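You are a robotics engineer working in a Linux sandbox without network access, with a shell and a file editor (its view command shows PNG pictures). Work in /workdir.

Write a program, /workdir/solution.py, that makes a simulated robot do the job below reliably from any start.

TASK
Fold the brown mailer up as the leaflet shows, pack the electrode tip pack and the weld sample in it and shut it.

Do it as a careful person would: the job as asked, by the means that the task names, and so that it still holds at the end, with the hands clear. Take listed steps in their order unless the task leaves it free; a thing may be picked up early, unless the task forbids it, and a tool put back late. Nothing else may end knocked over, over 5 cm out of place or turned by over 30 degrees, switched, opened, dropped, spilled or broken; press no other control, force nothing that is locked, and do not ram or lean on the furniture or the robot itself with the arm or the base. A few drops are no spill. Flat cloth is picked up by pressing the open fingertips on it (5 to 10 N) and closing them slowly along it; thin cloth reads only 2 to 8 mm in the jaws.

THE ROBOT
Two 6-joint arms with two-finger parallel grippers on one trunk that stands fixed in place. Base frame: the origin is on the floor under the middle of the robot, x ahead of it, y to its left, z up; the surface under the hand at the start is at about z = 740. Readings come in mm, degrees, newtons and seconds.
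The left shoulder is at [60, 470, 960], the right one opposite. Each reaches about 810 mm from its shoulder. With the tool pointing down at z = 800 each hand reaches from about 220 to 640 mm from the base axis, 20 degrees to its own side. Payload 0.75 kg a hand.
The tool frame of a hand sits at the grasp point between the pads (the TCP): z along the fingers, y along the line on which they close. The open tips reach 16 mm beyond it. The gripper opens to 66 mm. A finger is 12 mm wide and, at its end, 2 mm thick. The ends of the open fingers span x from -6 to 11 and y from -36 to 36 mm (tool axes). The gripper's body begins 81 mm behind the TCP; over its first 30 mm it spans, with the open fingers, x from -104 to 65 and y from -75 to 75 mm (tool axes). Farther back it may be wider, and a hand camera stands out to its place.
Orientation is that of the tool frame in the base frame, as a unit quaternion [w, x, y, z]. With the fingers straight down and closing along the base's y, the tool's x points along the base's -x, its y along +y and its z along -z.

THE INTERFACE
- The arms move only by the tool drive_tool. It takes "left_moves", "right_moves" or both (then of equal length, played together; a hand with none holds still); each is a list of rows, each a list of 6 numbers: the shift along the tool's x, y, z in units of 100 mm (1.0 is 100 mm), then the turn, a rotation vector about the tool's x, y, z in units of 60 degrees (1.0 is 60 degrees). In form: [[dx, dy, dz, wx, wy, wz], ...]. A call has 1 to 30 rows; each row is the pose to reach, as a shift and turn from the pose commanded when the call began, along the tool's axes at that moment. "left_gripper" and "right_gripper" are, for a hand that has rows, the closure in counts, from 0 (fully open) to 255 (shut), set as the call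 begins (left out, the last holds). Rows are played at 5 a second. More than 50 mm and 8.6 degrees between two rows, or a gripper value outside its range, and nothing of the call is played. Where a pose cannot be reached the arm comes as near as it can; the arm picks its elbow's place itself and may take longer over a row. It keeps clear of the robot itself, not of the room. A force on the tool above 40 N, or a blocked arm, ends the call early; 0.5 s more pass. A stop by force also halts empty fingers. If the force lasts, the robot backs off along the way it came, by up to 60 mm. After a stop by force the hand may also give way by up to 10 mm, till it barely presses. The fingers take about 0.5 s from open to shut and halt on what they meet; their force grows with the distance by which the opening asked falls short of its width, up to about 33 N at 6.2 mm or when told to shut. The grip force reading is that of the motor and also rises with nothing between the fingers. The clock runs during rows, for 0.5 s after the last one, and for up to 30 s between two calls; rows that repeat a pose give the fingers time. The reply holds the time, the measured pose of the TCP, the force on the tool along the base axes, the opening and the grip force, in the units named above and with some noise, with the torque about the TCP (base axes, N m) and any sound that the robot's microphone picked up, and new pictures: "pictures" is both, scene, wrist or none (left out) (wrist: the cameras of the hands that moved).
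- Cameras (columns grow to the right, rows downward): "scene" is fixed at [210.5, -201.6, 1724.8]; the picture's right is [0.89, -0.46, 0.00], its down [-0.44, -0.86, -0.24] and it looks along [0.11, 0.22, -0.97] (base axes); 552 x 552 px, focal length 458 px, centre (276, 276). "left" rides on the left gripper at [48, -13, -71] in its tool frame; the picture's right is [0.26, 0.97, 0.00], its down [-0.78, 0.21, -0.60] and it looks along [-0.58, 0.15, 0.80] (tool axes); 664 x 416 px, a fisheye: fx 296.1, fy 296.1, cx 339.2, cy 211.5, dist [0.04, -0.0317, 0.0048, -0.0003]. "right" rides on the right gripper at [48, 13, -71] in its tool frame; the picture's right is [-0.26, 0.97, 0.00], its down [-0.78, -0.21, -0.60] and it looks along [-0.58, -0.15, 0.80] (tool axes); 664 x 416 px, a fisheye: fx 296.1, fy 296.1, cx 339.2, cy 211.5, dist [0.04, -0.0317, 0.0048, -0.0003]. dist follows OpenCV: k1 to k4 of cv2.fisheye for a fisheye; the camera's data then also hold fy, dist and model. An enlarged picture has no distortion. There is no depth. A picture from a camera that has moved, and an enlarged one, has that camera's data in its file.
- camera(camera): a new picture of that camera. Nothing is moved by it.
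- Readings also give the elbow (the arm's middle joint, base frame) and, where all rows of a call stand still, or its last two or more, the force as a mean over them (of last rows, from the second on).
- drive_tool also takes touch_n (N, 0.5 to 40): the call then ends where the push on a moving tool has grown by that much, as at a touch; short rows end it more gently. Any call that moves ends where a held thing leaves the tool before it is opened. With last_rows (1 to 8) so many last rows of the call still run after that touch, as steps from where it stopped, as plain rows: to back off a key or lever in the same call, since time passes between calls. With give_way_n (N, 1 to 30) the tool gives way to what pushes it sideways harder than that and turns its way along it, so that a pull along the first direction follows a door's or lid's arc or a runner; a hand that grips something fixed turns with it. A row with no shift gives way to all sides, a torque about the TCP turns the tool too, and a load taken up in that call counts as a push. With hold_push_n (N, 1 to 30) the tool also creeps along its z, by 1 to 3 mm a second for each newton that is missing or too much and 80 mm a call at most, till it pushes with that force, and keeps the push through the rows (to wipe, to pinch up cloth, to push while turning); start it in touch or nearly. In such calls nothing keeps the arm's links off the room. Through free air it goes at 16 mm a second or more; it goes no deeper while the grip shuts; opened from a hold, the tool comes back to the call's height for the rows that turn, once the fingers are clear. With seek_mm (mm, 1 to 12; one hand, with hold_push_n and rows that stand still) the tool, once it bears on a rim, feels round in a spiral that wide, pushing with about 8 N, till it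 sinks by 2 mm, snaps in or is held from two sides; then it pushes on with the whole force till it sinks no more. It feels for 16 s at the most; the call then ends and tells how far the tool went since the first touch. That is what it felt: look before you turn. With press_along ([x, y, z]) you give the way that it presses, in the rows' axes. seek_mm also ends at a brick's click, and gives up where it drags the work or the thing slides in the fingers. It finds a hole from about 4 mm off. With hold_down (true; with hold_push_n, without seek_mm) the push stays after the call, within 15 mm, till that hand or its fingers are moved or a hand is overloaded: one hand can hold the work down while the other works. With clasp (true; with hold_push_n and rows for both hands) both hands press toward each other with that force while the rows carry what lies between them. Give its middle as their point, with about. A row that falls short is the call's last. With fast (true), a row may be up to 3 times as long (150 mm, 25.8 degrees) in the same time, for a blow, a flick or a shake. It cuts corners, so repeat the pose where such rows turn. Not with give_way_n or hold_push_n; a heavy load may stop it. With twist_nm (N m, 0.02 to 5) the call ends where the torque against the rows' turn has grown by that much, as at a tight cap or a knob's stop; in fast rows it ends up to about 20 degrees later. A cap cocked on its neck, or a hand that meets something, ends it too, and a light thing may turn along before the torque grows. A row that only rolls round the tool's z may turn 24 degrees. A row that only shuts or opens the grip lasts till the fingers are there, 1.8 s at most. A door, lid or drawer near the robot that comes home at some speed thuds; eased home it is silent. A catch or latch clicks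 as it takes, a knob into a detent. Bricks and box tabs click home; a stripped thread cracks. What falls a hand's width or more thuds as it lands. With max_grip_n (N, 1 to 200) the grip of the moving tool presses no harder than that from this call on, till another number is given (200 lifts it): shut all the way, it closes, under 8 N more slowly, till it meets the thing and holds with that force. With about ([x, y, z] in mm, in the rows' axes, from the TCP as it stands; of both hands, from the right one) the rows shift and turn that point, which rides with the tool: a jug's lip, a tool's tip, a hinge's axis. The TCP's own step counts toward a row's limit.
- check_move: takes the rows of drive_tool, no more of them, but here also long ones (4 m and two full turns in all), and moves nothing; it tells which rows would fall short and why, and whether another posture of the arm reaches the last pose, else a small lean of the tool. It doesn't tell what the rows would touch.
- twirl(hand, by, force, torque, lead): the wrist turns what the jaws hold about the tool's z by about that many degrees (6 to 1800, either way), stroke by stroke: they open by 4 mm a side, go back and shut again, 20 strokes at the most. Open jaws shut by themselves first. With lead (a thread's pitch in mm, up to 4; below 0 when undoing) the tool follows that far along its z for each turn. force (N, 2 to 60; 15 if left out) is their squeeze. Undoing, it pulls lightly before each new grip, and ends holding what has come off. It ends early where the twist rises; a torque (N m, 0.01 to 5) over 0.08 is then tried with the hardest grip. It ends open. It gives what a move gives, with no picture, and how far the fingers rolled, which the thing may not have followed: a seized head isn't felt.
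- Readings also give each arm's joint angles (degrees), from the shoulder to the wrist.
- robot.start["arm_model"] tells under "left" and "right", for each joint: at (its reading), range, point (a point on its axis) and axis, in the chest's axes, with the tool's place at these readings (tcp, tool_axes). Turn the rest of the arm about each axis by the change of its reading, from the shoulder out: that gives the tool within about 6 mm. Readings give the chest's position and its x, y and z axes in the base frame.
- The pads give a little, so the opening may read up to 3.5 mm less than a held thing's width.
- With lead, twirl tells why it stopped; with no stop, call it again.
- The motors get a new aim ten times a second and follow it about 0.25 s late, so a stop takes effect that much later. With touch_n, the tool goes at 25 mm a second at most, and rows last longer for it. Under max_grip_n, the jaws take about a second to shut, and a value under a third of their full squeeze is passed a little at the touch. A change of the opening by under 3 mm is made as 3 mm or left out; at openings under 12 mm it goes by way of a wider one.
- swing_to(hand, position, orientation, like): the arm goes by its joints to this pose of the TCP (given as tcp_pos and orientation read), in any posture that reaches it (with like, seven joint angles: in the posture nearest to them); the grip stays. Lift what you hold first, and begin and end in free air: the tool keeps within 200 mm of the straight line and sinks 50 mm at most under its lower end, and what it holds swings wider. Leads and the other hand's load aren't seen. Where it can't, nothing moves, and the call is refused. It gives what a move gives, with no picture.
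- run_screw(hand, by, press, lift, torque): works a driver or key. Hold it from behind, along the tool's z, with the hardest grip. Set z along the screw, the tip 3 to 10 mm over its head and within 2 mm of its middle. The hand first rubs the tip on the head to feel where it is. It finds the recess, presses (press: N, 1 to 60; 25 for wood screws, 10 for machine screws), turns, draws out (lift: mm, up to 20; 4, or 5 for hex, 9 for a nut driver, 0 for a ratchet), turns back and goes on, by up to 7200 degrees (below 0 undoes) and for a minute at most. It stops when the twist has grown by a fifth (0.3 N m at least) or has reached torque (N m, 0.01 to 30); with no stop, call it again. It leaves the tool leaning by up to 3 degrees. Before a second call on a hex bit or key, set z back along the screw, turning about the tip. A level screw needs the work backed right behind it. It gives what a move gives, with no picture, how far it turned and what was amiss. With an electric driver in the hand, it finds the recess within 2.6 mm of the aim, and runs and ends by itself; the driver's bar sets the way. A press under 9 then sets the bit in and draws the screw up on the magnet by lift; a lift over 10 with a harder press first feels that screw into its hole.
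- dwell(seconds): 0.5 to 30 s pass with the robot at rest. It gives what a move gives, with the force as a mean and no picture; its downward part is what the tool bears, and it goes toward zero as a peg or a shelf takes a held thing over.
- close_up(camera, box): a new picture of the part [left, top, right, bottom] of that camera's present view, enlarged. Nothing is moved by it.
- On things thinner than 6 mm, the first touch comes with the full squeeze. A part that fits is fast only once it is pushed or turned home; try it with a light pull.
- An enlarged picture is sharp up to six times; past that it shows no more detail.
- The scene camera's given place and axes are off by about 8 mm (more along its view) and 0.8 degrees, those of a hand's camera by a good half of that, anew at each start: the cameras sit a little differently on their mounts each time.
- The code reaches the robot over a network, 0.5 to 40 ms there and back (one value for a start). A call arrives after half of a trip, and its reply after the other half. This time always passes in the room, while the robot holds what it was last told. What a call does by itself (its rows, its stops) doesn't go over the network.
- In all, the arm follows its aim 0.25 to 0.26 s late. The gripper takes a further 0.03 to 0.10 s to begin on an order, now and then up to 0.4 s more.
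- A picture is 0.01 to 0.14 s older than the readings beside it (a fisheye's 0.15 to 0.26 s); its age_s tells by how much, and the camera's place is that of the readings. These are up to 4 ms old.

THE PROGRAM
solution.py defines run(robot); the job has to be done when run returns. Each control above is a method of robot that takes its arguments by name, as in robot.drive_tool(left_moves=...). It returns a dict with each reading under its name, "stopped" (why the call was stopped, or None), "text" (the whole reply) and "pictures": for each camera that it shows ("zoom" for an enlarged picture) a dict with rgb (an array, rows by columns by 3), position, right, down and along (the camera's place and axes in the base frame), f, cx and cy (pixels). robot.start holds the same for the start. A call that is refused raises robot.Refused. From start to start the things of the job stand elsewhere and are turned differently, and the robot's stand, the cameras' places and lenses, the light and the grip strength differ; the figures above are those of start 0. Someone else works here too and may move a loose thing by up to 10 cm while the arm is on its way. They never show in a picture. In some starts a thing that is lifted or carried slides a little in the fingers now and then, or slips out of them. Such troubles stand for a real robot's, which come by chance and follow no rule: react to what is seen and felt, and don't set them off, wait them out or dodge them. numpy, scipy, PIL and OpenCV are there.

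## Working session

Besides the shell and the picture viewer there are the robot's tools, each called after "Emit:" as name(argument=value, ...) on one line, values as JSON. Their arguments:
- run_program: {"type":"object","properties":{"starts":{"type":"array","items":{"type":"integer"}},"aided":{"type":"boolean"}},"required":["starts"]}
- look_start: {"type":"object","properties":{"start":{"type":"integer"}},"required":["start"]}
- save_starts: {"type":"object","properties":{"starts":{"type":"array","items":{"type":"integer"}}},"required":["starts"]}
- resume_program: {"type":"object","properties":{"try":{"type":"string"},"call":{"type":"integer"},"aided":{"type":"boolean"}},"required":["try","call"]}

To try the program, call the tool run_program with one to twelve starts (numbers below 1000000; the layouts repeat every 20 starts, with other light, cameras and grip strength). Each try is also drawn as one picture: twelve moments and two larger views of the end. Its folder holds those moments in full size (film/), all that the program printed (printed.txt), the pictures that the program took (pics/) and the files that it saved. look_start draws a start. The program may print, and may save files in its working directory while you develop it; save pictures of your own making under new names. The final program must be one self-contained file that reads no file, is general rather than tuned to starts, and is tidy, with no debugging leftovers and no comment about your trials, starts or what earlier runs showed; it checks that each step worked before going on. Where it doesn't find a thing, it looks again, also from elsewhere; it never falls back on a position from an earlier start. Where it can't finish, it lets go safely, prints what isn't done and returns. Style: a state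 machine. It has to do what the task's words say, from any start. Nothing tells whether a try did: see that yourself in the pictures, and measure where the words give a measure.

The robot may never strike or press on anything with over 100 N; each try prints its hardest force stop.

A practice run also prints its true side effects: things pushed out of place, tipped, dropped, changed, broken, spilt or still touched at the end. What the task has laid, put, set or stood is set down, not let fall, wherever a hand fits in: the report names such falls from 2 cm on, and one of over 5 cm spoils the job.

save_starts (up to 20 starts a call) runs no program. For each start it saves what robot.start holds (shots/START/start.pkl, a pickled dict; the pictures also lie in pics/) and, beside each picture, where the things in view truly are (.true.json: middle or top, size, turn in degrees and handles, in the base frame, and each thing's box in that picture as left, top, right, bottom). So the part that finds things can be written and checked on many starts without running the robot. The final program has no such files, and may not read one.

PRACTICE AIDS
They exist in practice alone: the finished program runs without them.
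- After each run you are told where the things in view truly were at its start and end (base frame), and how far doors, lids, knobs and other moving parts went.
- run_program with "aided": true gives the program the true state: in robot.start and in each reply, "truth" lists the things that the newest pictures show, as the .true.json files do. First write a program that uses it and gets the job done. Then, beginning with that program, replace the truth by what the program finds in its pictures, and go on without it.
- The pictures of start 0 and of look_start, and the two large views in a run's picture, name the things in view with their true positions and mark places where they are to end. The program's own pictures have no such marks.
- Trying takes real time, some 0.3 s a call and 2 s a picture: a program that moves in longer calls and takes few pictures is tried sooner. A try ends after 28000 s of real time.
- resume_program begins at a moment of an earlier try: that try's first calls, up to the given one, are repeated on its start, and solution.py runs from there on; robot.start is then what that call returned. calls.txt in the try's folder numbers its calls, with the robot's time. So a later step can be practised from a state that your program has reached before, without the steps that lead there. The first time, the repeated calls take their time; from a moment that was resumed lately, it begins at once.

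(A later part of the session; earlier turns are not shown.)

```bash
cd /workdir; cat dev/geo.py dev/model.py dev/rig.py
```

```text
import numpy as np
from scipy.spatial.transform import Rotation as Rot

TABLE = 740.0

def unit(v):
    v = np.asarray(v, float)
    return v / np.linalg.norm(v)

def rot(axis, deg):
    x, y, z = unit(axis)
    K = np.array([[0, -z, y], [z, 0, -x], [-y, x, 0]])
    a = np.radians(deg)
    return np.eye(3) + np.sin(a) * K + (1 - np.cos(a)) * K @ K

def pose(R=None, p=(0, 0, 0)):
    T = np.eye(4)
    if R is not None:
        T[:3, :3] = R
    T[:3, 3] = p
    return T

def inv(T):
    return pose(T[:3, :3].T, -T[:3, :3].T @ T[:3, 3])

def apply(T, P):
    return np.asarray(P, float) @ T[:3, :3].T + T[:3, 3]

def turn_about(point, axis, deg):
    R = rot(axis, deg)
    return pose(R, np.asarray(point, float) - R @ point)

def rotvec(R):
    return Rot.from_matrix(R).as_rotvec(degrees=True)

def from_rotvec(v):
    return Rot.from_rotvec(v, degrees=True).as_matrix()

def nudge(x):
    """The small motion with the rotation vector x[:3] and the shift x[3:]."""
    return pose(from_rotvec(x[:3]), x[3:])

def blend(A, B, s):
    return pose(A[:3, :3] @ from_rotvec(s * rotvec(A[:3, :3].T @ B[:3, :3])), A[:3, 3] + s * (B[:3, 3] - A[:3, 3]))

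def gap(A, B):
    return np.linalg.norm(A[:3, 3] - B[:3, 3]), np.linalg.norm(rotvec(A[:3, :3].T @ B[:3, :3]))

def near(A, B, mm, degrees):
    return bool(np.all(np.array(gap(A, B)) < [mm, degrees]))

def aim(z, y):
    z = unit(z)
    y = unit(np.asarray(y, float) - z * np.dot(y, z))
    return np.column_stack([np.cross(y, z), y, z])

def yaw_of(T):
    return np.degrees(np.arctan2(T[1, 0], T[0, 0]))

def wrap(angle, period=360):
    return (angle + period / 2) % period - period / 2

def flat(x, y, yaw, z=TABLE):
    return pose(rot([0, 0, 1], yaw), [x, y, z])

def raised(T, by):
    return pose(None, [0, 0, by]) @ T

def backed(T, by):
    return T @ pose(None, [0, 0, -by])

def read_pose(r, side):
    return pose(Rot.from_quat(r[side + '_orientation'], scalar_first=True).as_matrix(), r[side + '_tcp_pos'])

class Kin:
    USED = [0, 1, 3, 4, 5, 6]
    def __init__(self, start, side):
        m = start['arm_model'][side]
        chest = pose(np.array(start['chest axes']).T, start['chest position'])
        self.at = np.array(m['at'])[self.USED]
        self.range = np.array(m['range'])[self.USED]
        self.point = apply(chest, np.array(m['point'])[self.USED])
        self.axis = np.array([unit(a) for a in np.array(m['axis'])[self.USED]]) @ chest[:3, :3].T
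        self.home = chest @ pose(Rot.from_matrix(np.array(m['tool_axes']).T).as_matrix(), m['tcp'])
    def fk(self, q, full=False):
        T = np.eye(4)
        pts, axs = [], []
        for p, a, d in zip(self.point, self.axis, np.asarray(q) - self.at):
            pts.append(T[:3, :3] @ p + T[:3, 3])
            axs.append(T[:3, :3] @ a)
            T = T @ turn_about(p, a, d)
        T = T @ self.home
        return (T, np.array(pts), np.array(axs)) if full else T
    def jac(self, q):
        T, pts, axs = self.fk(q, True)
        return T, np.vstack([np.radians(np.cross(axs, T[:3, 3] - pts)).T, axs.T])
    def ik(self, T, q):
        q = np.array(q, float)
        W = np.array([1, 1, 1, 3, 3, 3.])
        for _ in range(60):
            C, J = self.jac(q)
            e = np.r_[T[:3, 3] - C[:3, 3], rotvec(T[:3, :3] @ C[:3, :3].T)] * W
            if np.linalg.norm(e) < 0.02:
                break
            J = J * W[:, None]
            d = np.linalg.solve(J.T @ J + 1e-3 * np.eye(6), J.T @ e)
            q = np.clip(q + d * min(1, 20 / np.abs(d).max()), self.range[:, 0], self.range[:, 1])
        return q, np.linalg.norm(e)
from geo import *

CARD = 2.6
def _sym(half):
    return half + [(-x, y) for x, y in reversed(half) if x]
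def _symy(half):
    return half + [(x, -y) for x, y in reversed(half)]
_EAR = [(80, 49.6), (118.6, 49.6), (122.6, 53.6), (122.6, 86.6), (97.6, 101.4), (80, 102.8)]
_WING = [(72, 107), (80.5, 108), (88.5, 111), (97, 116.3), (105, 123.6), (113, 133.4), (121.2, 145), (121.2, 170.2), (72, 187.2)]
# name: (parent, point on the crease, crease axis, outline in the flat blank)
PANELS = {
    'base': (None, (0, 46.5), (-1, 0), _sym([(83.2, -46.5), (83.2, 46.5)])),
    'front': ('base', (0, -46.5), (-1, 0), _sym([(0, -93.3), (5.5, -94.8), (9.5, -98.8), (11, -104.3), (80.6, -104.3), (80.6, -46.5)])),
    'back': ('base', (0, 46.5), (1, 0), _sym([(80.6, 46.5), (80.6, 104.7)])),
    'lid': ('back', (0, 104.5), (1, 0), _sym([(73, 104.5), (73, 194.3)])),
    'tuck': ('lid', (0, 194.1), (1, 0), _sym([(67.8, 194.1), (67.8, 223.5), (66.2, 232), (61.5, 239), (54.2, 243.6), (45.8, 245.2)])),
}
for _tag, _s in (('R', 1), ('L', -1)):
    _m = lambda pts: [(_s * x, y) for x, y in pts]
    PANELS.update({
        'fear' + _tag: ('front', (_s * 79.9, 0), (0, -_s), _m([(x, -y) for x, y in _EAR])),
        'bear' + _tag: ('back', (_s * 79.9, 0), (0, -_s), _m(_EAR)),
        'wing' + _tag: ('lid', (_s * 72, 0), (0, -_s), _m(_WING)),
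        'outer' + _tag: ('base', (_s * 83.2, 0), (0, -_s), _m(_symy([(83.2, 46.6), (89, 47.9), (142.2, 47.9)]))),
        'top' + _tag: ('outer' + _tag, (_s * 141.3, 0), (0, -_s), _m(_symy([(141.3, 43.9), (148.1, 43.6)]))),
        'inner' + _tag: ('top' + _tag, (_s * 148.1, 0), (0, -_s), _m(_symy([(148.1, 43.6), (204.6, 40.8), (204.6, 9.6), (207.6, 8)]))),
    })
HINGE_RANGES = {'base': (0, 35), 'front': (0, 130), 'back': (0, 130), 'lid': (-70, 95), 'outer': (0, 95)}

def panel_frames(angles):
    frames = {}
    for name, (parent, at, axis, _) in PANELS.items():
        frames[name] = frames.get(parent, np.eye(4)) @ turn_about((*at, CARD / 2), (*axis, 0), angles.get(name, 0))
    return frames
from see import *
from collections import Counter
from contextlib import suppress
from functools import partial
from typing import Callable, NamedTuple

# ---------------------------------------------------------------- arms

SIDES = {'left': 1, 'right': -1}
TIP = 16.0
OPEN = 66.0


class Trouble(Exception):
    """A step did not do what it should."""


class Slipped(Trouble):
    """What the jaws held has left them."""


class Arm:
    """One arm: its calibrated kinematics and the command that its soft joints follow."""

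    STIFFNESS = np.array([2.5, 4.6, 4.2, 0.7, 2.0, 0.3])
    SAG = np.array([0, 1.2, 0.42, 0, 0.1, 0])
    PLAY = np.array([0.2, 1.12, 0.6, 0.35, 0.28, 0.35])
    REVERSAL = np.array([0.06, 0.1, 0.1, 0.3, 0.3, 0.3])
    WRISTS = [(q4, q5, q6) for q4, q5 in ((0, 60), (90, 40), (-90, 40), (0, -40), (90, -40), (-90, -40))
              for q6 in (-130, 0, 130)]

    def __init__(self, start, side):
        self.side, self.kin = side, Kin(start, side)
        self.offset = np.zeros(6)
        self.mount = inv(read_pose(start, side)) @ camera_pose(start['pictures'][side])
        self.sag, self.play = self.SAG.copy(), self.PLAY.copy()
        self.push = np.zeros(3)
        self.update(start)
        self.resume()

    def update(self, reply):
        self.read = read_pose(reply, self.side)
        self.q, _ = self.kin.ik(self.read, np.array(reply[self.side + '_joint angles'])[Kin.USED])
        self.opening = reply[self.side + '_opening']
        self.pinching = reply[self.side + '_grip_force'] > 8 and self.opening > 0.8
        self.force = np.array(reply.get(self.side + '_mean force', reply[self.side + '_wrist_force']))

    def resume(self):
        """After a stop the robot holds the arm where it is."""
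        self.cmd, self.goal_q = self.kin.fk(self.q - self.sag), self.q.copy()
        self.drift, self.load = np.zeros(6), np.zeros(3)

    @property
    def T(self):
        return self.kin.fk(self.q + self.offset)

    @property
    def goal(self):
        return self.kin.fk(self.goal_q + self.offset)

    def solve(self, T, seed):
        q, err = self.kin.ik(T, seed + self.offset)
        return q - self.offset, err

    def track(self, poses, q):
        """The joint goals for poses that follow each other closely, or None if the arm cannot keep to them."""
        out = []
        for T in poses:
            new, err = self.solve(T, q)
            if err > 1 or np.abs(new - q).max() > 30:
                return None
            out.append(q := new)
        return out

    def postures(self, way):
        """The postures at the start of a way from which all of it stays clear of joint limits and of the straight wrist, best first."""
        poses = [T for A, B in zip(way, way[1:]) for T in between(A, B, count(A, B, 40, 8))]
        tried, ranked = [], []
        for wrist in self.WRISTS:
            q, err = self.solve(way[0], np.r_[50, 30, 90, wrist])
            if err > 0.5 or any(np.abs(q - other).max() < 5 for other in tried):
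                continue
            tried.append(q)
            rest = self.track(poses, q)
            if rest is not None:
                Q = np.array([q] + rest)
                room = min((Q - self.kin.range[:, 0]).min(), (self.kin.range[:, 1] - Q).min(), np.abs(Q[:, 4]).min() - 9)
                if room > 2:
                    ranked.append((np.abs(q - self.goal_q)[3:].max() / 40 + 3 * (q[4] < 0) - min(room, 14), q))
        return [q for _, q in sorted(ranked, key=lambda entry: entry[0])]

    def commands(self, goals):
        """The poses to command so that sagging, sticky joints reach these goals and press with the wanted push."""
        out, last = [], self.q
        for q in goals:
            self.drift = np.clip(self.drift + (q - last) / self.REVERSAL, -1, 1)
            self.load = self.load + np.clip(self.push - self.load, -5, 5)
            wind = np.degrees(self.kin.jac(q)[1][:3]).T @ self.load / 1000 / self.STIFFNESS
            out.append(self.kin.fk(q - self.sag + self.play * self.drift + wind))
            last = q
        return out


class Rig:
    """The robot's controls, in terms of true poses of its hands."""

    def __init__(self, robot):
        self.robot = robot
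        self.arm = {h: Arm(robot.start, h) for h in SIDES}
        self.scene = camera_pose(robot.start['pictures']['scene'])
        self.heard = []

    def call(self, name, **args):
        try:
            reply = getattr(self.robot, name)(**args)
        except self.robot.Refused as refusal:
            raise Trouble(f'{name} was refused: {refusal}') from None
        if 'left_tcp_pos' in reply:
            for arm in self.arm.values():
                arm.update(reply)
        self.heard += [line for line in reply['text'].split('\n') if line.startswith('heard')]
        return reply

    def swing(self, h, q):
        """Takes a free hand to a posture by its joints."""
        arm = self.arm[h]
        aim_q = q - arm.sag
        T = arm.kin.fk(aim_q)
        reply = self.call('swing_to', hand=h, position=T[:3, 3].tolist(), like=np.insert(aim_q, 2, 0).tolist(),
                          orientation=Rot.from_matrix(T[:3, :3]).as_quat(scalar_first=True).tolist())
        arm.resume()
        if reply['stopped']:
            raise Trouble(f'the {h} arm was stopped: {reply["stopped"]}')
        arm.cmd, arm.goal_q = T, q

    def play(self, goals, grip=None, pictures='none', **options):
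        """Plays the joint goals of one or both hands, one a row."""
        rows = max(map(len, goals.values()))
        for i in range(0, rows, 30):
            for h, qs in goals.items():
                arm = self.arm[h]
                poses = arm.commands(qs[i:i + 30])
                steps = [inv(arm.cmd) @ T for T in poses]
                options[h + '_moves'] = [np.r_[D[:3, 3] / 100, rotvec(D[:3, :3]) / 60].tolist() for D in steps]
                if grip is not None:
                    options[h + '_gripper'] = int(np.clip(round(255 * (1 - grip / OPEN)), 0, 255))
                arm.cmd, arm.goal_q = poses[-1], qs[i:i + 30][-1]
            reply = self.call('drive_tool', pictures=pictures if i + 30 >= rows else 'none', **options)
            if reply['stopped'] or 'out of reach' in reply['text']:
                for h in goals:
                    self.arm[h].resume()
                told = [line for line in reply['text'].split('\n') if 'stopped' in line or 'reach' in line]
                raise (Slipped if 'left the tool' in reply['text'] else Trouble)('a move was cut short: ' + ' '.join(told))
        return reply

    def together(self, ways, step=22.0, turn=5.0, rest=0, **options):
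        """Takes hands along straight lines through their poses; step and turn are the most per row, rest adds rows that stand still."""
        legs = {h: list(zip([self.arm[h].goal, *way], way)) for h, way in ways.items()}
        counts = np.max([[count(A, B, step, turn) for A, B in pairs] for pairs in legs.values()], axis=0)
        goals = {}
        for h, pairs in legs.items():
            arm = self.arm[h]
            qs = arm.track([T for (A, B), n in zip(pairs, counts) for T in between(A, B, n)], arm.goal_q)
            if qs is None:
                raise Trouble(f'the {h} hand cannot reach {ways[h][-1][:3, 3].round()}')
            qs = qs or [arm.goal_q]
            goals[h] = qs + qs[-1:] * rest
        return self.play(goals, **options)

    def move(self, h, *way, **options):
        return self.together({h: way}, **options)

    def squeeze(self, h, T, grip, **options):
        """Narrows the jaws on card that yields, which the robot may take for a slip, while the hand goes to a pose."""
        for _ in range(3):
            try:
                return self.move(h, T, grip=grip, **options)
            except Slipped:
                pass
        return self.move(h, T, grip=grip, **options)

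    def press(self, newtons, *hands, inward=0):
        """Makes hands press down, and toward the other hand, where they stand; with 0 they stop pressing."""
        for h in hands:
            self.arm[h].push = np.array([0, -SIDES[h] * inward, -newtons], float)
        self.together({h: [] for h in hands}, rest=int(max(np.abs(self.arm[h].push - self.arm[h].load).max() for h in hands) / 5))

    def hand_view(self, h):
        if self.arm[h].opening < OPEN - 5:
            self.move(h, grip=OPEN, rest=2)
        self.call('dwell', seconds=0.5)
        picture, arm = self.call('camera', camera=h)['pictures'][h], self.arm[h]
        return View(picture, arm.T @ arm.mount, HAND_SLACK)

    def scene_view(self, point=None, radius=None):
        """The scene camera's whole picture, or an enlargement of what lies round a point."""
        if point is None:
            return View(self.call('camera', camera='scene')['pictures']['scene'], self.scene, SCENE_SLACK)
        whole = View(self.robot.start['pictures']['scene'], self.scene, SCENE_SLACK)
        size = np.array(whole.card.shape[::-1])
        half = min(radius * whole.f[0] / np.linalg.norm(point - self.scene[:3, 3]), size.min() / 2)
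        middle = np.clip(whole.project(point), half, size - half)
        box = np.r_[middle - half, middle + half].astype(int).tolist()
        return View(self.call('close_up', camera='scene', box=box)['pictures']['zoom'], self.scene, SCENE_SLACK)


def count(A, B, step, turn):
    return max(1, int(np.ceil(max(np.array(gap(A, B)) / [step, turn]) - 1e-3)))


def between(A, B, n):
    return [blend(A, B, i / n) for i in range(1, n + 1)]


def hand_pose(h, frame, u, v, z, lean=0, roll=0, turn=0, back=0, pitch=0, finger=0):
    """A pose of a hand in a frame on the table; the two hands mirror each other.

    The middle between the fingertips is u ahead, v to the hand's own side and z up. The hand leans outward by lean and
    toward the robot by back; pitch then tips all of it toward the robot and turn swings it about the upright.
    At roll 0 its camera is outside and it closes along u.
    With finger, the point that far outward along the closing line is placed instead of the middle.
    """
    k = SIDES[h]
    R = (rot([0, 0, 1], k * turn) @ rot([0, 1, 0], -pitch) @ rot([1, 0, 0], -k * lean) @ rot([0, 1, 0], -back)
         @ aim([0, 0, -1], [k, 0, 0]) @ rot([0, 0, 1], k * roll))
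    outward = R[:, 1] * np.sign(k * R[1, 1] - R[2, 1])
    return frame @ pose(R, np.array([u, k * v, z]) - TIP * R[:, 2] - finger * outward)
```

```bash
cd /workdir; cat dev/see.py; cat dev/exp.py; cat /tmp/lg.sh
```

```text
from model import *
import cv2
from scipy.ndimage import map_coordinates
from scipy.optimize import least_squares
from scipy.spatial import cKDTree

# ---------------------------------------------------------------- seeing

# How far a camera may lie from its calibrated pose: degrees about its axes, then millimetres along them.
HAND_SLACK = np.repeat([0.3, 1.0], 3)
SCENE_SLACK = np.repeat([0.03, 0.3], 3)


def camera_pose(picture):
    axes = np.array([picture['right'], picture['down'], picture['along']]).T
    return pose(Rot.from_matrix(axes).as_matrix(), picture['position'])


class View:
    """A picture, its lens, the camera's pose, and which of its pixels show card or bare table."""

    def __init__(self, picture, T, slack):
        self.rgb, self.T, self.slack = picture['rgb'], T, slack
        self.f = np.array([picture['f'], picture.get('fy', picture['f'])])
        self.c = np.array([picture['cx'], picture['cy']]) - 0.5
        self.k = picture['dist'] if picture.get('model') == 'fisheye' else None
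        red, _, blue = cv2.split(cv2.GaussianBlur(self.rgb.astype('f4'), (0, 0), 0.8))
        self.warm = red - blue
        tint = self.warm / (red + blue + 10)
        bluish = tint[(tint < -0.12) & (blue > 60)]
        self.tint = tint - (np.clip(np.median(bluish) + 0.23, -0.07, 0.07) if bluish.size > 500 else 0)
        self.card, self.table = self.tint > 0.13, self.tint < -0.14
        self.evidence = self.card - 1.5 * self.table

    def project(self, P, T=None):
        Q = apply(inv(self.T if T is None else T), P)
        if self.k is None:
            return Q[..., :2] / np.maximum(Q[..., 2:], 1) * self.f + self.c
        r = np.hypot(Q[..., 0], Q[..., 1]) + 1e-9
        t = np.minimum(np.arctan2(r, Q[..., 2]), 1.6)
        return Q[..., :2] * (t * np.polyval([*self.k[::-1], 1], t * t) / r)[..., None] * self.f + self.c

    def at(self, layer, P):
        return sample(layer, self.project(P))

    def silhouette(self, P, scale, T=None):
        """The mask, enlarged by scale, that the mailer covers when the points of its rims lie at P."""
        mask = np.zeros(np.round(np.array(self.card.shape) * scale).astype(int), np.uint8)
        corners = np.round(((self.project(P, T) + 0.5) * scale - 0.5) * 8).astype(np.int32)
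        for loop in np.split(corners, RIM_LOOPS):
            cv2.fillPoly(mask, [loop], 1, shift=3)
        return mask

    def edges(self, P, along, T, reach):
        """For rim points on the silhouette: their indices, and the normal and place of the nearest step from card to table."""
        mask, uv = self.silhouette(P, 3, T), self.project(P, T)
        normal = (self.project(P + along, T) - uv)[:, ::-1] * [1, -1]
        normal /= np.linalg.norm(normal, axis=1, keepdims=True) + 1e-9
        free = [~np.any([sample(mask, (uv + side * d * normal) * 3 + 1) for d in (0.7, 2, 4, 7)], axis=0) for side in (1, -1)]
        index = np.flatnonzero((free[0] != free[1]) & RIM_STRAIGHT)
        uv, normal = uv[index], normal[index] * np.where(free[0][index], 1, -1)[:, None]
        s = np.arange(-reach - 4, reach + 4.1, 0.5)
        line = uv[:, None] + normal[:, None] * s[:, None]
        warm = sample(self.warm, line, order=1)
        step = warm[:, 6:-10] - warm[:, 10:-6]
        strength = step * sample(self.card, line[:, :-16]) * sample(self.table, line[:, 16:]) * np.exp(-(s[8:-8] / reach) ** 2 / 2)
        best = np.clip(strength.argmax(1), 1, step.shape[1] - 2)
        a, b, c = (step[np.arange(len(best)), best + i] for i in (-1, 0, 1))
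        shift = s[8:-8][best] + 0.5 * np.clip((a - c) / np.minimum(2 * (a - 2 * b + c), -1e-3), -1, 1)
        found = strength.max(1) > 6
        return index[found], normal[found], (uv + normal * shift[:, None])[found]


def sample(layer, uv, order=0):
    layer = layer.view(np.uint8) if layer.dtype == bool else layer
    return map_coordinates(layer, [uv[..., 1], uv[..., 0]], order=order)


def rims():
    """Points round both faces of every panel: place, direction, panel, whether it is no corner, and where the loops end."""
    rows, ends = [], []
    for i, (*_, outline) in enumerate(PANELS.values()):
        outline = np.array(outline, float)
        for z in (0, CARD):
            for a, b in zip(outline, np.roll(outline, -1, 0)):
                n = max(2, int(np.linalg.norm(b - a) / 4))
                rows += [(*(a + (b - a) * k / n), z, *unit(b - a), 0, i, k > 0) for k in range(n)]
            ends.append(len(rows))
    rows = np.array(rows)
    return rows[:, :3], rows[:, 3:6], rows[:, 6].astype(int), rows[:, 7] > 0, ends[:-1]


RIM, RIM_ALONG, RIM_PANEL, RIM_STRAIGHT, RIM_LOOPS = rims()


def shrunk(by):
    """The rim points, drawn in toward the middles of their panels."""
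    middles = np.array([[*np.mean(outline, axis=0), 0] for *_, outline in PANELS.values()])
    return RIM + by * (middles[RIM_PANEL] - RIM)


def rim_points(M, shape, points=RIM):
    frames = (M @ np.array(list(panel_frames(shape).values())))[RIM_PANEL]
    return np.einsum('nij,nj->ni', frames[:, :3, :3], points) + frames[:, :3, 3]


def refine(views, M, shape, hinges, reaches=(20, 12, 7, 4, 3), free_camera=False):
    """Fits the mailer's silhouette to the card's edges, by its pose and the hinges, each with its doubt, or by the camera's pose.

    Returns the pose, the shape, the cameras' poses, the number of edge points that agree and the fit's information matrix.
    """
    n = 3 + len(hinges)
    spread = np.concatenate([[40, 40, 15], list(hinges.values()), *(view.slack for view in views)])
    if free_camera:
        spread = np.repeat([1e-3, 6, 30], 3)

    def unpack(x):
        return (M @ flat(*x[:3], 0), shape | {name: shape.get(name, 0) + d for name, d in zip(hinges, x[3:])},
                [view.T @ nudge(d) for view, d in zip(views, x[n:].reshape(-1, 6))])

    def misses(x, found):
        place, folds, cameras = unpack(x)
        P = rim_points(place, folds)
        return np.concatenate([((view.project(P[index], T) - target) * normal).sum(1)
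                               for view, T, (index, normal, target) in zip(views, cameras, found)])

    x = np.zeros(len(spread))
    for reach in reaches:
        place, folds, cameras = unpack(x)
        P = rim_points(place, folds)
        along = rim_points(place, folds, RIM + RIM_ALONG) - P
        found = [view.edges(P, along, T, reach) for view, T in zip(views, cameras)]
        r = misses(x, found)
        J = np.column_stack([misses(x + 0.01 * e, found) - r for e in np.eye(len(x))]) / 0.01
        d = np.zeros(len(x))
        for _ in range(8):
            w = 0.4 / (1 + ((r + J @ d) / max(0.8, reach / 4)) ** 2) / max(1, reach / 4) ** 2
            H = J.T @ (J * w[:, None]) + np.diag(spread ** -2.0)
            d = -np.linalg.solve(H, J.T @ (w * r) + x / spread ** 2)
        x += d
    return *unpack(x), int((np.abs(r + J @ d) < 1.5).sum()), H


def search(paint, points, weights, around, reach, turns, cell):
    """The pose near a guess at which weighted points gather the most of the evidence that paint gives for places in the room."""
    n = int(reach / cell)
    m = n + int(np.hypot(*points[:, :2].T).max() / cell) + 2
    grid = np.moveaxis(np.mgrid[-m:m + 1, -m:m + 1, :1], 0, -1)[:, :, 0] * cell + around[:3, 3]
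    maps = {z: paint(grid + [0, 0, z]).astype('f4') for z in set(points[:, 2])}
    best = (-np.inf, around)
    for yaw in yaw_of(around) + np.array(turns):
        cells = np.round(points @ rot([0, 0, 1], yaw).T / cell).astype(int) + m - n
        score = sum(w * maps[z][i:i + 2 * n + 1, j:j + 2 * n + 1] for w, z, (i, j, _) in zip(weights.tolist(), points[:, 2], cells))
        score = cv2.blur(score, (3, 3))
        if score.max() > best[0]:
            i, j = np.unravel_index(score.argmax(), score.shape)
            best = (score.max(), flat(*grid[m - n + i, m - n + j, :2], yaw))
    return best


def search_mailer(views, around, shape, reach, turns):
    points = rim_points(np.eye(4), shape, shrunk(0.15))[::7]
    points[:, 2] = np.round(points[:, 2] / 14) * 14
    paint = lambda P: sum(view.at(view.evidence, P) for view in views)
    return search(paint, points, np.full(len(points), 1 / len(points)), around, reach, turns, 5)[1]


def overlap(views, M, shape):
    """How much card, less bare table, the mailer's silhouette covers; and the worst share of bare table in it."""
    P, gain, bare = rim_points(M, shape), 0.0, 0.0
    for view in views:
        mask = view.silhouette(P, 1).view(bool)
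        card, table = view.card[mask].sum(), view.table[mask].sum()
        gain += card - 1.5 * table - 0.1 * mask.sum()
        bare = max(bare, table / (card + table + 2000))
    return gain, bare


def card_points(M, shape):
    return np.vstack([rim_points(M, shape, shrunk(by))[::2] for by in (0, 0.25, 0.5, 0.75)])


def fit_mailer(views, M, shapes, doubtful, reach=120):
    """The pose and shape that explain the views best, from guessed shapes whose doubtful hinges may stand anyhow; or None."""
    fits = []
    for guess in shapes:
        found = search_mailer(views, M, guess, reach, range(-reach // 4, reach // 4 + 1, 5))
        for place in [M] if near(found, M, 12, 6) else [M, found]:
            loose = {name: 3 for name, F in panel_frames(guess).items() if F[2, 2] < 0.999} | dict.fromkeys(doubtful, 8)
            place, shape = refine(views, place, guess, loose, reaches=(20, 12, 7))[:2]
            for name in doubtful:
                low, high = HINGE_RANGES.get(name.rstrip('LR'), (-30, 125))
                merit = lambda angle: overlap(views, place, shape | {name: angle})[0] - 1.5 * abs(angle - guess.get(name, 0))
                shape[name] = max([shape[name], *range(low, high + 1, 5)], key=merit)
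            place, shape, _, agree, _ = refine(views, place, shape, loose, reaches=(10, 6, 4, 3))
            gain, bare = overlap(views, place, shape)
            if agree > 60 and bare < 0.06:
                fits.append((gain - 1.5 * sum(abs(shape[name] - guess[name]) for name in doubtful), place, shape))
    return max(fits, key=lambda fit: fit[0])[1:] if fits else None


def search_item(views, around, reach, taken, size=(95, 49)):
    """The fit and the pose of the oblong near a guess that no view shows as bare table, away from places that are taken."""
    x, y = np.mgrid[-57.5:58:5, -35:36:5].reshape(2, -1)
    beyond = np.maximum(np.abs(x) - size[0] / 2, np.abs(y) - size[1] / 2)
    inside, outside = beyond < -2, beyond > 3
    points = np.c_[x, y, np.full(len(x), 4)][inside | outside]
    weights = (inside / inside.sum() - outside / outside.sum())[inside | outside]
    tree = cKDTree(taken[:, :2])

    def paint(P):
        free = np.any([view.at(view.table, P) for view in views], axis=0)
        return ~free & (tree.query(P[..., :2], distance_upper_bound=9)[0] > 9)

    rough = search(paint, points, weights, around, reach, range(0, 180, 8), 4)[1]
    return search(paint, points, weights, rough, 10, range(-8, 9), 1.25)


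def orange_share(views, item):
    P = apply(item, np.mgrid[-40:41:4, -20:21:2, 16:17].reshape(3, -1).T)
    return max(np.mean(view.at(view.tint, P) > 0.33) for view in views)


class Calibration:
    """Finds the arms' joint offsets and the cameras' true places from their pictures of the flat blank."""

    SPREAD = np.r_[60, 60, 20, [0.8] * 3, 8, 8, 14, ([1, 1, 1, 2.5, 2.5, 2.5] + [0.45] * 3 + [4.5, 4.5, 8]) * 2]

    def __init__(self, rig, M):
        self.rig, self.guess, self.M = rig, M, M
        self.scene, self.mounts = rig.scene, {h: arm.mount for h, arm in rig.arm.items()}
        self.offsets = {h: arm.offset for h, arm in rig.arm.items()}
        self.x, self.sightings = np.zeros(len(self.SPREAD)), []

    def unpack(self, x):
        arms = {h: (self.offsets[h] + d[:6], self.mounts[h] @ nudge(d[6:])) for h, d in zip(self.mounts, x[9:].reshape(2, 12))}
        return self.guess @ flat(*x[:3], 0), self.scene @ nudge(x[3:9]), arms

    def misses(self, x):
        M, scene, arms = self.unpack(x)
        out = [x / self.SPREAD]
        for h, q, seen, weight in self.sightings:
            D = inv(M @ seen) @ (self.rig.arm[h].kin.fk(q + arms[h][0]) @ arms[h][1] if h else scene)
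            out.append(weight @ np.r_[rotvec(D[:3, :3]), D[:3, 3]])
        return np.concatenate(out)

    def add(self, view, h=None):
        """Takes in a picture by a hand's camera or by the scene camera; tells whether it showed the blank well."""
        M = search_mailer([view], self.M, {}, 50, range(-9, 10, 3))
        _, _, (T,), agree, H = refine([view], M, {}, {}, reaches=(25, 15, 10, 6, 4, 3, 3), free_camera=True)
        view.T = T
        if agree < 60 or overlap([view], M, {})[1] > 0.04:
            return False
        weight = np.linalg.cholesky(np.linalg.inv(np.linalg.inv(H[3:, 3:]) + np.diag(view.slack ** 2))).T
        self.sightings.append((h, h and self.rig.arm[h].q.copy(), inv(M) @ T, weight))
        self.x = least_squares(self.misses, self.x, x_scale=self.SPREAD, loss='soft_l1', f_scale=2, ftol=1e-5).x
        self.M, self.rig.scene, arms = self.unpack(self.x)
        for side, arm in self.rig.arm.items():
            arm.offset, arm.mount = arms[side]
        return True
"""Development harness: checkpoints, truth, contact sheets."""
from job import *
import pickle,os,glob,cv2
np.set_printoptions(precision=1,suppress=True,linewidth=200)
def log(*a):
    with open('log.txt','a') as f: print(*a,file=f)
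class Count:
    def __init__(s,robot,n): s._r=robot; s.n=n; s.start=robot.start; s.Refused=robot.Refused; s.truth=None; s.t=0
    def __getattr__(s,k):
        f=getattr(s._r,k)
        def g(**a):
            s.n+=1; r=f(**a); s.truth=r.get('truth') or s.truth; s.t=r.get('time',s.t); s.reply=r
            odd=[l for l in r['text'].split('\n') if l.strip() and not l.startswith(('time','left_','right_','chest','truth','picture','stopped','stops so','left j','right j'))]
            if odd and k not in('camera','close_up'): log('  ?',s.n,*[l[:150] for l in odd[:3]])
            return r
        return g
PICS=[]
def sheet():
    rows=[[]]
    for im in PICS[-15:]:
        if sum(i.shape[1] for i in rows[-1])+im.shape[1]>1750: rows.append([])
        rows[-1].append(im)
    rows=[np.hstack(r) for r in rows]; W=max(r.shape[1] for r in rows)
    cv2.imwrite('/workdir/view/a.png',np.vstack([np.pad(r,((0,0),(0,W-r.shape[1]),(0,0))) for r in rows]))
SHORT={'front wall':'front','back wall':'back','tuck flap':'tuck','lid':'lid'}
for s,t in (('left','L'),('right','R')):
    for a,b in (('front ear','fear'),('back ear','bear'),('lid wing','wing'),('outer wall','outer'),('wall top','top'),('inner wall','inner')): SHORT[f'{s} {a}']=b+t
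def angles_of(tr): return {SHORT[t['name'][13:]]:t['now'] for t in tr or [] if 'now' in t}
def mailer_of(tr):
    m=[t for t in tr or [] if t['name']=='brown mailer']
    if not m: return None
    m=m[0]; c=np.array(m['centre']); yaw=m['yaw']; num=den=0; A=angles_of(tr)
    for t in tr:
        n=SHORT.get(t['name'][13:])
        if n and abs(m['tilt'])<1:
            F=panel_frames(A)
            if n[:-1] in('outer','top','inner') and all(abs(A.get(p+n[-1],99))<60 for p in ('outer',)) or n in('lid','tuck') and abs(A.get('back',99))<20:
                a={'L':180,'R':0}.get(n[-1],90); v=(np.array(t['centre'])-c)[:2]; w=v@v
                num+=w*wrap(np.degrees(np.arctan2(v[1],v[0]))-a-yaw); den+=w
    return flat(c[0],c[1],yaw+(np.clip(num/den,-.5,.5) if den else 0))
SEEN=[]
def _logged(f,kind):
    def g(self,*a,**k):
        v=f(self,*a,**k); rb=self.robot; r=rb.reply; h=a[0] if kind=='hand' else None
        pic=list(r['pictures'].values())[0]
        SEEN.append(dict(n=rb.n,h=h,pic=pic,T=v.T.copy(),slack=v.slack,truth=r.get('truth'),q=h and self.arm[h].q.copy())); del SEEN[:-12]
        return v
    return g
Rig.hand_view=_logged(Rig.hand_view,'hand'); Rig.scene_view=_logged(Rig.scene_view,'scene')
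def folder(run,start='*'): return glob.glob(f'/workdir/runs/{run:03d}_start{start}')[0]
def records(run,start='*',name='looks.pkl'):
    out=[]
    with open(folder(run,start)+'/'+name,'rb') as f:
        while f.peek(1): out.append(pickle.load(f))
    return out
def views_of(rec): return [View(s['pic'],s['T'],s['slack']) for s in rec['seen']]
def keep(**rec):
    if os.getcwd()!='/tmp/dry':
        with open('looks.pkl','ab') as o: pickle.dump(rec,o)
def fmt(T): return f'({T[0,3]:.0f},{T[1,3]:.0f},{yaw_of(T):.0f})'
class Dev(Job):
    stop=None
    def truth(self): return sum((s['truth'] or [] for s in SEEN),[])
    def snap(self,tag,cam='scene',size=190,at=(0,10,50)):
        rb=self.rig.robot; keepn=SEEN[:]
        v=self.rig.scene_view(apply(self.M,at),size) if cam=='scene' else View(rb.camera(camera=cam)['pictures'][cam],np.eye(4),0); SEEN[:]=keepn
        log(f'[{rb.n}] {tag}',*(f'{n}={a:.0f}' for n,a in sorted(angles_of(rb.truth).items()) if abs(a)>1.5))
        im=(255*(v.rgb[...,::-1]/255.)**.75).astype(np.uint8); im=cv2.resize(im,(int(im.shape[1]*350/im.shape[0]),350),interpolation=cv2.INTER_AREA)
        cv2.putText(im,tag,(5,18),0,.6,(0,255,255),2); PICS.append(im); sheet()
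    def calibrate(self):
        super().calibrate(); Mt=mailer_of(self.truth())
        self.gauge=self.M@inv(Mt) if Mt is not None else np.eye(4); log('gauge',fmt(self.M),self.gauge[:2,3],*(a.offset for a in self.arm.values()))
    def locate(self,hands=SIDES,guesses=({},),doubtful=()):
        SEEN.clear(); M0,s0=self.M,self.shape.copy(); ok=False
        try: super().locate(hands,guesses,doubtful); ok=True
        finally:
            tr=self.truth(); Mt=mailer_of(tr); A=angles_of(tr); err=''
            keep(kind='locate',seen=SEEN[:],M0=M0,s0=s0,guesses=guesses,doubtful=doubtful,M=self.M,shape=self.shape.copy(),gauge=self.gauge,ok=ok)
            if Mt is not None: Mt=self.gauge@Mt; err=f'err {(self.M-Mt)[:2,3]} {wrap(yaw_of(self.M)-yaw_of(Mt)):.1f}'
            log(f'   see[{self.rig.robot.n}]',len(SEEN),fmt(self.M),err,*(f'{n}={a:.0f}/{A[n]:.0f}' if n in A else f'{n}={a:.0f}' for n,a in self.shape.items() if n in doubtful or abs(a-A.get(n,a))>(12 if 'ear' in n else 6)))
    def items_err(self,tag):
        tr={t['name']:t for t in self.truth()}; out=[]
        for n,T in self.items.items():
            if n in tr: Tt=self.gauge@flat(*tr[n]['centre'][:2],tr[n]['yaw']); out.append(f'{n[:4]} {fmt(T)} err {(T-Tt)[:2,3]} {wrap(yaw_of(T)-yaw_of(Tt),180):.0f}')
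            else: out.append(f'{n[:4]} {fmt(T)}')
        log('  ',tag,*out)
    def survey(self,names):
        SEEN.clear()
        try: super().survey(names)
        finally: keep(kind='survey',seen=SEEN[:],M=self.M,shape=self.shape.copy(),gauge=self.gauge); self.items_err('survey')
    def pick(self,h,name,grasps):
        SEEN.clear(); was=self.items[name]; A=None
        try: A,r=super().pick(h,name,grasps); return A,r
        finally:
            keep(kind='pick',seen=SEEN[:],M=self.M,shape=self.shape.copy(),gauge=self.gauge,item=was,name=name)
            t=[t for t in self.truth() if t['name']==name]
            log('   pick',name[:4],len(SEEN)//2,f'o{self.arm[h].opening:.1f}',t and A is not None and apply(A,[0,0,TIP])[:2]-apply(self.gauge,t[-1]['centre'])[:2])
    def hold_front(self,h,*a):
        super().hold_front(h,*a); log(f'   hold {h} o{self.arm[h].opening:.1f} g{self.rig.robot.reply[h+"_grip_force"]:.0f} lag',np.array(self.lag(h)))
    def hold_flat(self,h,*a,**k):
        super().hold_flat(h,*a,**k); log(f'   flat {h} lag',np.array(self.lag(h)),self.arm[h].force)
    def step(self,state):
        rb=self.rig.robot
        if self.stop and self.stop in state.aim: raise SystemExit
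        self.n=rb.n; self.rig.robot=None; pickle.dump(self,open(f'{rb.n}.pkl','wb')); self.rig.robot=rb
        def act():
            try: state.action()
            except Trouble as t: log('   TROUBLE',rb.n,t); raise
        if state.aim!='see the mailer': log(f'[{rb.n} {rb.t:.0f}s] {state.aim}')
        super().step(state._replace(action=act))
    def go(self,stop=None):
        self.stop=stop
        try: self.run()
        except SystemExit: pass
        print('runs:',*(f'{k}={n};' for k,n in self.runs.items() if n>1))
def load(robot,run,n,start='*'):
    j=pickle.load(open(f'{folder(run,start)}/{n}.pkl','rb')); j.__dict__.setdefault('expected',None); j.shape.setdefault('base',0); j.rig.robot=Count(robot,j.n); j.rig.robot.start=pickle.load(open(f'{folder(run,start)}/start.pkl','rb')); pickle.dump(j.rig.robot.start,open('start.pkl','wb')); return j
def fresh(robot):
    pickle.dump(dict(robot.start),open('start.pkl','wb')); return Dev(Count(robot,0))
def trace(j,*hands,pics=None):
    """Prints tip place in the work frame and force after every move."""
    op=Rig.play
    def play(self,goals,**k):
        try: return op(self,goals,**k)
        finally:
            F=inv(j.M@pose(rot([0,0,1],-90*round(yaw_of(j.M)/90)))); out=[]
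            for h in hands:
                a=self.arm[h]; p=apply(F@a.T,[0,0,TIP]); out.append(f"{h[0]} {p.round().astype(int)} e{(p-apply(F@a.goal,[0,0,TIP])).round().astype(int)} F{a.force.round().astype(int)} o{a.opening:.0f}")
            log(self.robot.n,*out)
            if pics and self.robot.n>=pics[0] and any(h in goals for h in pics[1]):
                for c in pics[2]: j.snap(str(self.robot.n),*c)
    Rig.play=play
def fine(j,h,lo,hi,rows=2,cam=('scene',230,(0,40,20)),every=1):
    """Splits the moves of hand h between calls lo and hi (counted without the extra calls) into short calls with snapshots."""
    op=Rig.play; st={'extra':0,'i':0}
    def play(self,goals,**k):
        n=self.robot.n-st['extra']+1
        if h not in goals or not lo<=n<=hi: return op(self,goals,**k)
        n0=self.robot.n; L=len(goals[h])
        for i in range(0,L,rows):
            r=op(self,{s:g[i:i+rows] for s,g in goals.items()},**k); st['i']+=1
            if st['i']%every==0: j.snap(f'{n}.{i}',*cam)
        st['extra']+=self.robot.n-n0-(L+29)//30
        return r
    Rig.play=play
# compact view of logs: lg.sh run start...
r=$(printf %03d $1); shift
for s in "$@"; do echo "== $s"; grep -v -e '^   flat' -e '^   hold' -e 'stops so' /workdir/runs/${r}_start$s/log.txt | sed -E 's/ the / /g; s/ +/ /g; s/\[ /[/g; s/ \]/]/g' | cut -c1-170 | awk '/^\[/{printf "\n"} {printf "%s",$0}' ; echo; done
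```

```bash
cd /workdir; sed -n 335,402p dev/job.py; bash /tmp/lg.sh 53 24; cat dev/dry.py | head -70
```

```text
        self.carried[h] = [raised(A, 10), A]
        self.rig.move(h, raised(A, 10), raised(B, 10), B, step=14)
        self.check_grip(h, name)
        self.rig.move(h, grip=OPEN, max_grip_n=200, rest=2)
        del self.carried[h]
        self.rig.move(h, raised(B, 100))
        self.items[name] = spot @ flat(0, 0, 90, 0)
        self.parked.add(name)

    def sideways(self):
        k = SIDES[self.lid_hand]
        return flat(360, -60 * k, 90 - 90 * k)

    def turn_sideways(self):
        """Slides the flat blank under both hands until the lid lies toward one of them, as far as they reach in one stroke."""
        goal = self.sideways()
        if self.shape['front'] > 60:
            return self.drag(goal)
        goal = goal @ flat(0, 0, np.clip(wrap(yaw_of(goal) - yaw_of(self.M)), -6, 6), 0)
        farthest = lambda T: apply(T, RIM)[:, 0].max()
        room = max(farthest(self.M), 585)
        path = [self.M, *between(self.M, goal, count(self.M, goal, 12, 5))]
        path = [pose(None, [min(room - farthest(T), 0), 0, 0]) @ T for T in path]
        tracks = np.array([apply(T, SPOTS) for T in path]) - [0, 0, TABLE]
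        for n in range(len(path), 1, -1):
            x, y = tracks[:n, :, 0], tracks[:n, :, 1]
            strain = {h: (np.maximum(np.hypot(x - 60, y - 470 * k) - 520, 0) + 4 * np.maximum(310 - x, x - 480).clip(0)).max(0)
                      for h, k in SIDES.items()}
            apart = (y[:, :, None] - y[:, None, :]).min(0)
            cost = strain['left'][:, None] + strain['right'] + np.abs(apart - 170)
            cost[(apart < 100) | (strain['left'][:, None] > 150) | (strain['right'] > 150)] = np.inf
            if np.isfinite(cost.min()):
                break
        else:
            raise Trouble('the hands do not reach the blank')
        spots = dict(zip(SIDES, np.unravel_index(cost.argmin(), cost.shape)))
        ways = {h: [hand_pose(h, BENCH, p[0], SIDES[h] * p[1], 6, 40) for p in tracks[:n, i]] for h, i in spots.items()}
        for h, way in ways.items():
            self.begin(h, raised(way[0], 90), *way)
        self.rig.together({h: [raised(way[0], 12)] for h, way in ways.items()}, grip=0)
        self.rig.together({h: way[:1] for h, way in ways.items()}, step=4)
        self.rig.press(7, *SIDES)
        self.rig.together({h: way[1:] for h, way in ways.items()}, step=10, rest=2)
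        self.M = path[n - 1]
        self.rig.press(0, *SIDES)
        self.rig.together({h: [raised(way[-1], 90)] for h, way in ways.items()})

    # ------------------------------------------------------------ folding

    def lift_edge(self, h, u, edge, crease, angle):
        """Raises panels off the table: a fingertip bears on their cut edge and takes it round the crease."""
        at = lambda v, z: self.at(h, u, v, z, 8, -90, finger=23)
        reach = edge - crease
        self.begin(h, at(edge + 8, 110), at(edge - 10, 0), at(crease + 30, 45), at(edge + 30, 110))
        self.rig.move(h, at(edge + 8, 10), grip=46)
        self.rig.move(h, at(edge + 8, -3), step=3)
        floor = self.lag(h)[1] - 3
        self.rig.move(h, at(edge + 6, floor - 1), at(edge - 6, floor - 1), step=3, rest=1)
        crease += self.lag(h)[0] - 6
        arc = lambda a: at(*polar(crease, floor - 1, reach - ramp(a, 8, 6, angle, 4), a))
        self.rig.move(h, *map(arc, (2, 4, 6)), step=3)
        self.rig.move(h, *map(arc, range(8, angle + 1, 3)), step=6, rest=12)
        self.rig.move(h, *map(arc, range(angle, 4, -3)), step=9)
        self.rig.move(h, at(*polar(crease, 0, reach + 12, 5)), at(edge + 30, 110), step=14)

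    def pry(self, h, at, edge, crease, angle):
        """Slips the lower finger under an edge that stands a little off the table, and bends the crease behind it."""
        arc = [at(*polar(crease, 4, edge - crease - 14, a), 33) for a in range(0, angle + 1, 6)]
== 24

[0 0s] calibrate camerasgauge (435,123,-34) [1.4 -2.] [0.2 0.2 -0.4 0.4 -0.2 -5.3] [1. 0.5 -0.2 -4. -0. 3.1]
[63 72s] put weld sample aside survey elec (252,-228,116) err [1.4 -2.1] -2 weld (354,365,145) err [-2.3 1.6] 1 pick weld 1 o23.5 [-1.1 0.3]
[87 97s] put electrode tip pack aside pick elec 1 o49.5 [0.2 1.9] see[104] 3 (435,123,-34) err [-0.2 -0.3] -0.0
[104 118s] turn blank sideways see[122] 3 (376,-26,-13) err [-0.3 -0.5] 0.1
[122 144s] turn blank sideways see[139] 3 (359,-55,0) err [-0.2 -0.4] 0.0
[139 164s] raise front wall see[146] 2 (361,-57,0) err [-0.6 -0.2] -0.1 see[185] 3 (358,-54,1) err [-0.8 -0.2] -0.1 base=2 front=-0/0 back=3/2
[185 245s] raise front wall see[192] 2 (360,-57,1) err [-1.1 -0.3] -0.1 see[231] 3 (360,-52,1) err [-0.9 -0.7] 0.1 base=7 front=84/84 back=7/7
[231 327s] raise back wall see[238] 2 (360,-52,1) err [-1.1 0.2] -0.0 back=8/7 see[261] 3 (357,-70,7) err [-0.1 0.] -0.0 base=0 back=86/88 bearL=1/-12
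[261 397s] turn front to robot see[278] 3 (379,1,-90) err [-0.2 -0.4] 0.1
[278 424s] fold left ears see[286] 2 (378,-2,-89) err [-0.2 0.1] 0.1 see[310] 3 (380,-1,-89) err [-0.8 -0.] 0.2 fearL=97/94 bearL=9/9
[310 472s] fold left ears see[318] 2 (380,-4,-88) err [0.1 -0.1] -0.1 see[337] 3 (382,-1,-88) err [-0.8 0.4] 0.1 fearL=100/94 bearL=10/11
[337 508s] fold left ears see[345] 2 (381,-3,-88) err [-0.1 0.4] 0.0 see[364] 3 (381,0,-88) err [-0.4 -0.2] 0.1 fearL=97/94 bearL=95/94
[364 543s] fold right ears see[372] 2 (382,5,-87) err [-0.3 0.5] -0.0 see[396] 3 (384,1,-87) err [-0.3 -0.4] -0.0 fearR=97/95 bearR=95/94
[396 592s] lock right side wall see[404] 2 (387,2,-86) err [-0.2 0.8] 0.3 ? 425 heard: click see[440] 3 (387,3,-86) err [-0.6 -0.4] -0.0 outerR=89/90 topR=83/81 innerR=97/98
[440 659s] lock left side wall see[448] 2 (388,4,-85) err [-0.5 0.6] 0.0 ? 470 heard: click see[485] 3 (391,7,-84) err [-0.7 -0.2] -0.1 outerL=90/90 topL=83/80 innerL=97/99
[485 729s] fold left wing see[493] 2 (390,7,-84) err [-0.5 0.2] -0.3 see[511] 3 (391,7,-84) err [-0.3 0.6] -0.1 wingL=95/95
[511 766s] fold right wing see[519] 2 (392,12,-84) err [-0.3 1.1] 0.2 see[537] 3 (394,11,-84) err [-0.8 0.3] 0.6 wingR=95/95
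[537 802s] fold tuck flap see[545] 2 (394,14,-83) err [-0.1 0.7] -0.1 see[565] 3 (397,13,-83) err [-0.6 0.1] 0.6 lid=-37/-38 tuck=49/50
[565 837s] pack electrode tip pack pick elec 1 o49.5 [1.8 -1.2] see[586] 3 (396,11,-82) err [-0.4 -0.1] -0.2 wingR=95/95 wingL=95/95
[586 869s] pack weld sample pick weld 1 o23.5 [-0.9 -0.5] see[607] 3 (396,12,-82) err [-0.3 0.] -0.2 wingR=95/95 wingL=95/95
[607 902s] shut lid see[614] 2 (397,12,-83) err [0. 0.6] -0.4 TROUBLE 614 right hand cannot follow way from [542. -145. 912.] see[623] 3 (396,12,-82) err [-0.1 0.2] 0.0 lid=-35/-36 tuck=49/50
[623 918s] shut lid see[630] 2 (397,12,-82) err [0.1 0.7] -0.0 TROUBLE 630 right hand cannot follow way from [542. -144. 912.] see[639] 3 (396,12,-82) err [-0.1 0.3] 0.2 lid=-35/-36 tuck=49/50
[639 935s] shut lid see[646] 2 (397,12,-82) err [0.1 0.8] 0.2 TROUBLE 646 right hand cannot follow way from [543. -143. 912.] see[655] 3 (396,12,-82) err [-0.1 0.3] 0.3 lid=-35/-36 tuck=49/50
[655 952s] shut lid see[662] 2 (397,12,-82) err [0.3 0.7] 0.2 TROUBLE 662 right hand cannot follow way from [543. -143. 912.] see[671] 3 (396,12,-82) err [-0. 0.2] 0.3 lid=-35/-36 tuck=49/50
"""Runs solution.py against ideal arms without physics and reports reach and clearances: python3 dry.py [start]"""
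import sys,pickle,runpy,os,json,inspect
sys.path.insert(0,'/workdir/dev')
from exp import *
import exp
from scipy.spatial import cKDTree
n=int(sys.argv[1]) if len(sys.argv)>1 else 1
def box(x,y,d,s=9):
    g=[np.linspace(a,b,max(2,int(abs(b-a)/s)+1)) for a,b in (x,y,d)]; P=np.stack(np.meshgrid(*g,indexing='ij'),-1)
    m=np.ones(P.shape[:3],bool); m[1:-1,1:-1,1:-1]=0; return P[m]
def hand(h,op):
    k=SIDES[h]; F=[]
    for d in range(0,90,6):
        for x in np.linspace(ramp(d,0,-6,50,-24,66,-30,75,-22),ramp(d,0,6,50,21,66,30,75,16),5):
            for y in (ramp(d,0,0,68,6.5),ramp(d,0,2.5,50,23,70,26)): F+=[(x,op/2+y,d),(x,-op/2-y,d)]
    d4=np.array([(-118+a*.9+b*.42,y,137+a*.42-b*.9) for a in np.linspace(0,45,6) for b in np.linspace(0,28,4) for y in np.linspace(-24,24,5)])
    parts={'finger':np.array(F),'rail':np.r_[box((-24,16),(-76,76),(89,116)),box((16,28),(-76,76),(106,116))],'cam':np.r_[box((44,62),(-13*k-10,-13*k+10),(87,111)),box((16,44),(-13*k-4,-13*k+4),(98,106))],
           'd405':np.r_[d4,box((-70,-39),(-12,12),(128,150))],'wrist':np.r_[box((-39,8),(-18,18),(116,150)),box((-42,25),(-32,32),(150,235),14)]}
    return {n:np.c_[P[:,:2],TIP-P[:,2]] for n,P in parts.items()}
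def panel_points():
    out={}
    for n,(_,_,_,poly) in PANELS.items():
        c=np.array(poly,'f4'); lo,hi=c.min(0),c.max(0)
        G=[(x,y) for x in np.linspace(lo[0],hi[0],int((hi[0]-lo[0])/3)+2) for y in np.linspace(lo[1],hi[1],int((hi[1]-lo[1])/3)+2) if cv2.pointPolygonTest(c,(float(x),float(y)),True)>-.5]
        out[n]=cKDTree(np.c_[G,np.full(len(G),CARD/2)])
    return out
PP=panel_points()
class Mock:
    class Refused(Exception): pass
    def __init__(s):
        s.start=pickle.load(open(f'/workdir/shots/{n}/start.pkl','rb')); s.start['truth']=json.load(open(f'/workdir/shots/{n}/pics/000_scene.true.json'))['things']
        s.t=0; s.op={h:66 for h in SIDES}; s.want={}; s.goals={}; s.both=False
    def rep(s):
        r=dict(s.start); r['pictures']=dict(r['pictures'],zoom=r['pictures']['scene']); r['time']=s.t; r['text']='heard: click'
        for h in SIDES:
            a=J.arm[h]; q=s.want.get(h,a.q); T=a.kin.fk(q)
            r[h+'_tcp_pos']=T[:3,3].tolist(); r[h+'_orientation']=Rot.from_matrix(T[:3,:3]).as_quat(scalar_first=True).tolist(); r[h+'_joint angles']=np.insert(q,2,0).tolist(); r[h+'_opening']=s.op[h]
        return r
    def drive_tool(s,**k):
        s.both='left_moves' in k and 'right_moves' in k
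        for h in SIDES:
            if h+'_moves' in k:
                Ts=[np.eye(4)]+[pose(from_rotvec(np.array(r[3:])*60),np.array(r[:3])*100) for r in k[h+'_moves']]
                for A,B in zip(Ts,Ts[1:]):
                    d,a=gap(A,B)
                    if d>50 or a>8.6: print('! ROW TOO LONG',where(),h,d,a)
                n_=len(Ts)
                if h+'_gripper' in k: s.op[h]=66*(1-k[h+'_gripper']/255)
                clearance(h,s.goals[h],s.op[h])
        s.t+=n_*.2+.3
        return s.rep()
    def swing_to(s,hand,like,**k):
        a=J.arm[hand]; q=np.array(like)[Kin.USED]+a.sag; s.t+=1+np.abs(q-a.q).max()/60
        clearance(hand,list(np.linspace(a.q,q,int(np.abs(q-a.q).max()/6)+2)),s.op[hand],'~'); s.want[hand]=q; return s.rep()
    def camera(s,**k): return s.rep()
    close_up=camera
    def dwell(s,seconds): s.t+=seconds; return s.rep()
def where():
    st=[f.function+str(f.frame.f_locals.get('flap','')) for f in inspect.stack(0) if f.filename.endswith(('job.py','solution.py')) and f.function not in('<lambda>','run','begin','step','attempt')]
    return '/'.join(st[::-1][:2])
LOG={}
def clearance(h,goals,op,mark=''):
    a=J.arm[h]; w=where()+' '+h[0]; L=LOG.setdefault(w,{}); o=OTHER[h]
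    other=cKDTree(np.vstack(list(hand(o,m.op[o]).values())))
    FR={n:inv(J.M@T) for n,T in panel_frames(J.shape).items() if abs(T[2,2])<.98} if J.M is not None else {}
    def note(k,d,lim):
        if d<lim: L[mark+k]=min(L.get(mark+k,99),d)
    for i,q in enumerate(goals):
        To=inv(J.arm[o].kin.fk(m.goals[o][i]+J.arm[o].offset) if m.both and not mark else J.arm[o].goal)
        T=a.kin.fk(q+a.offset); note('J5',abs(q[4]),16 if not mark else -1)
```

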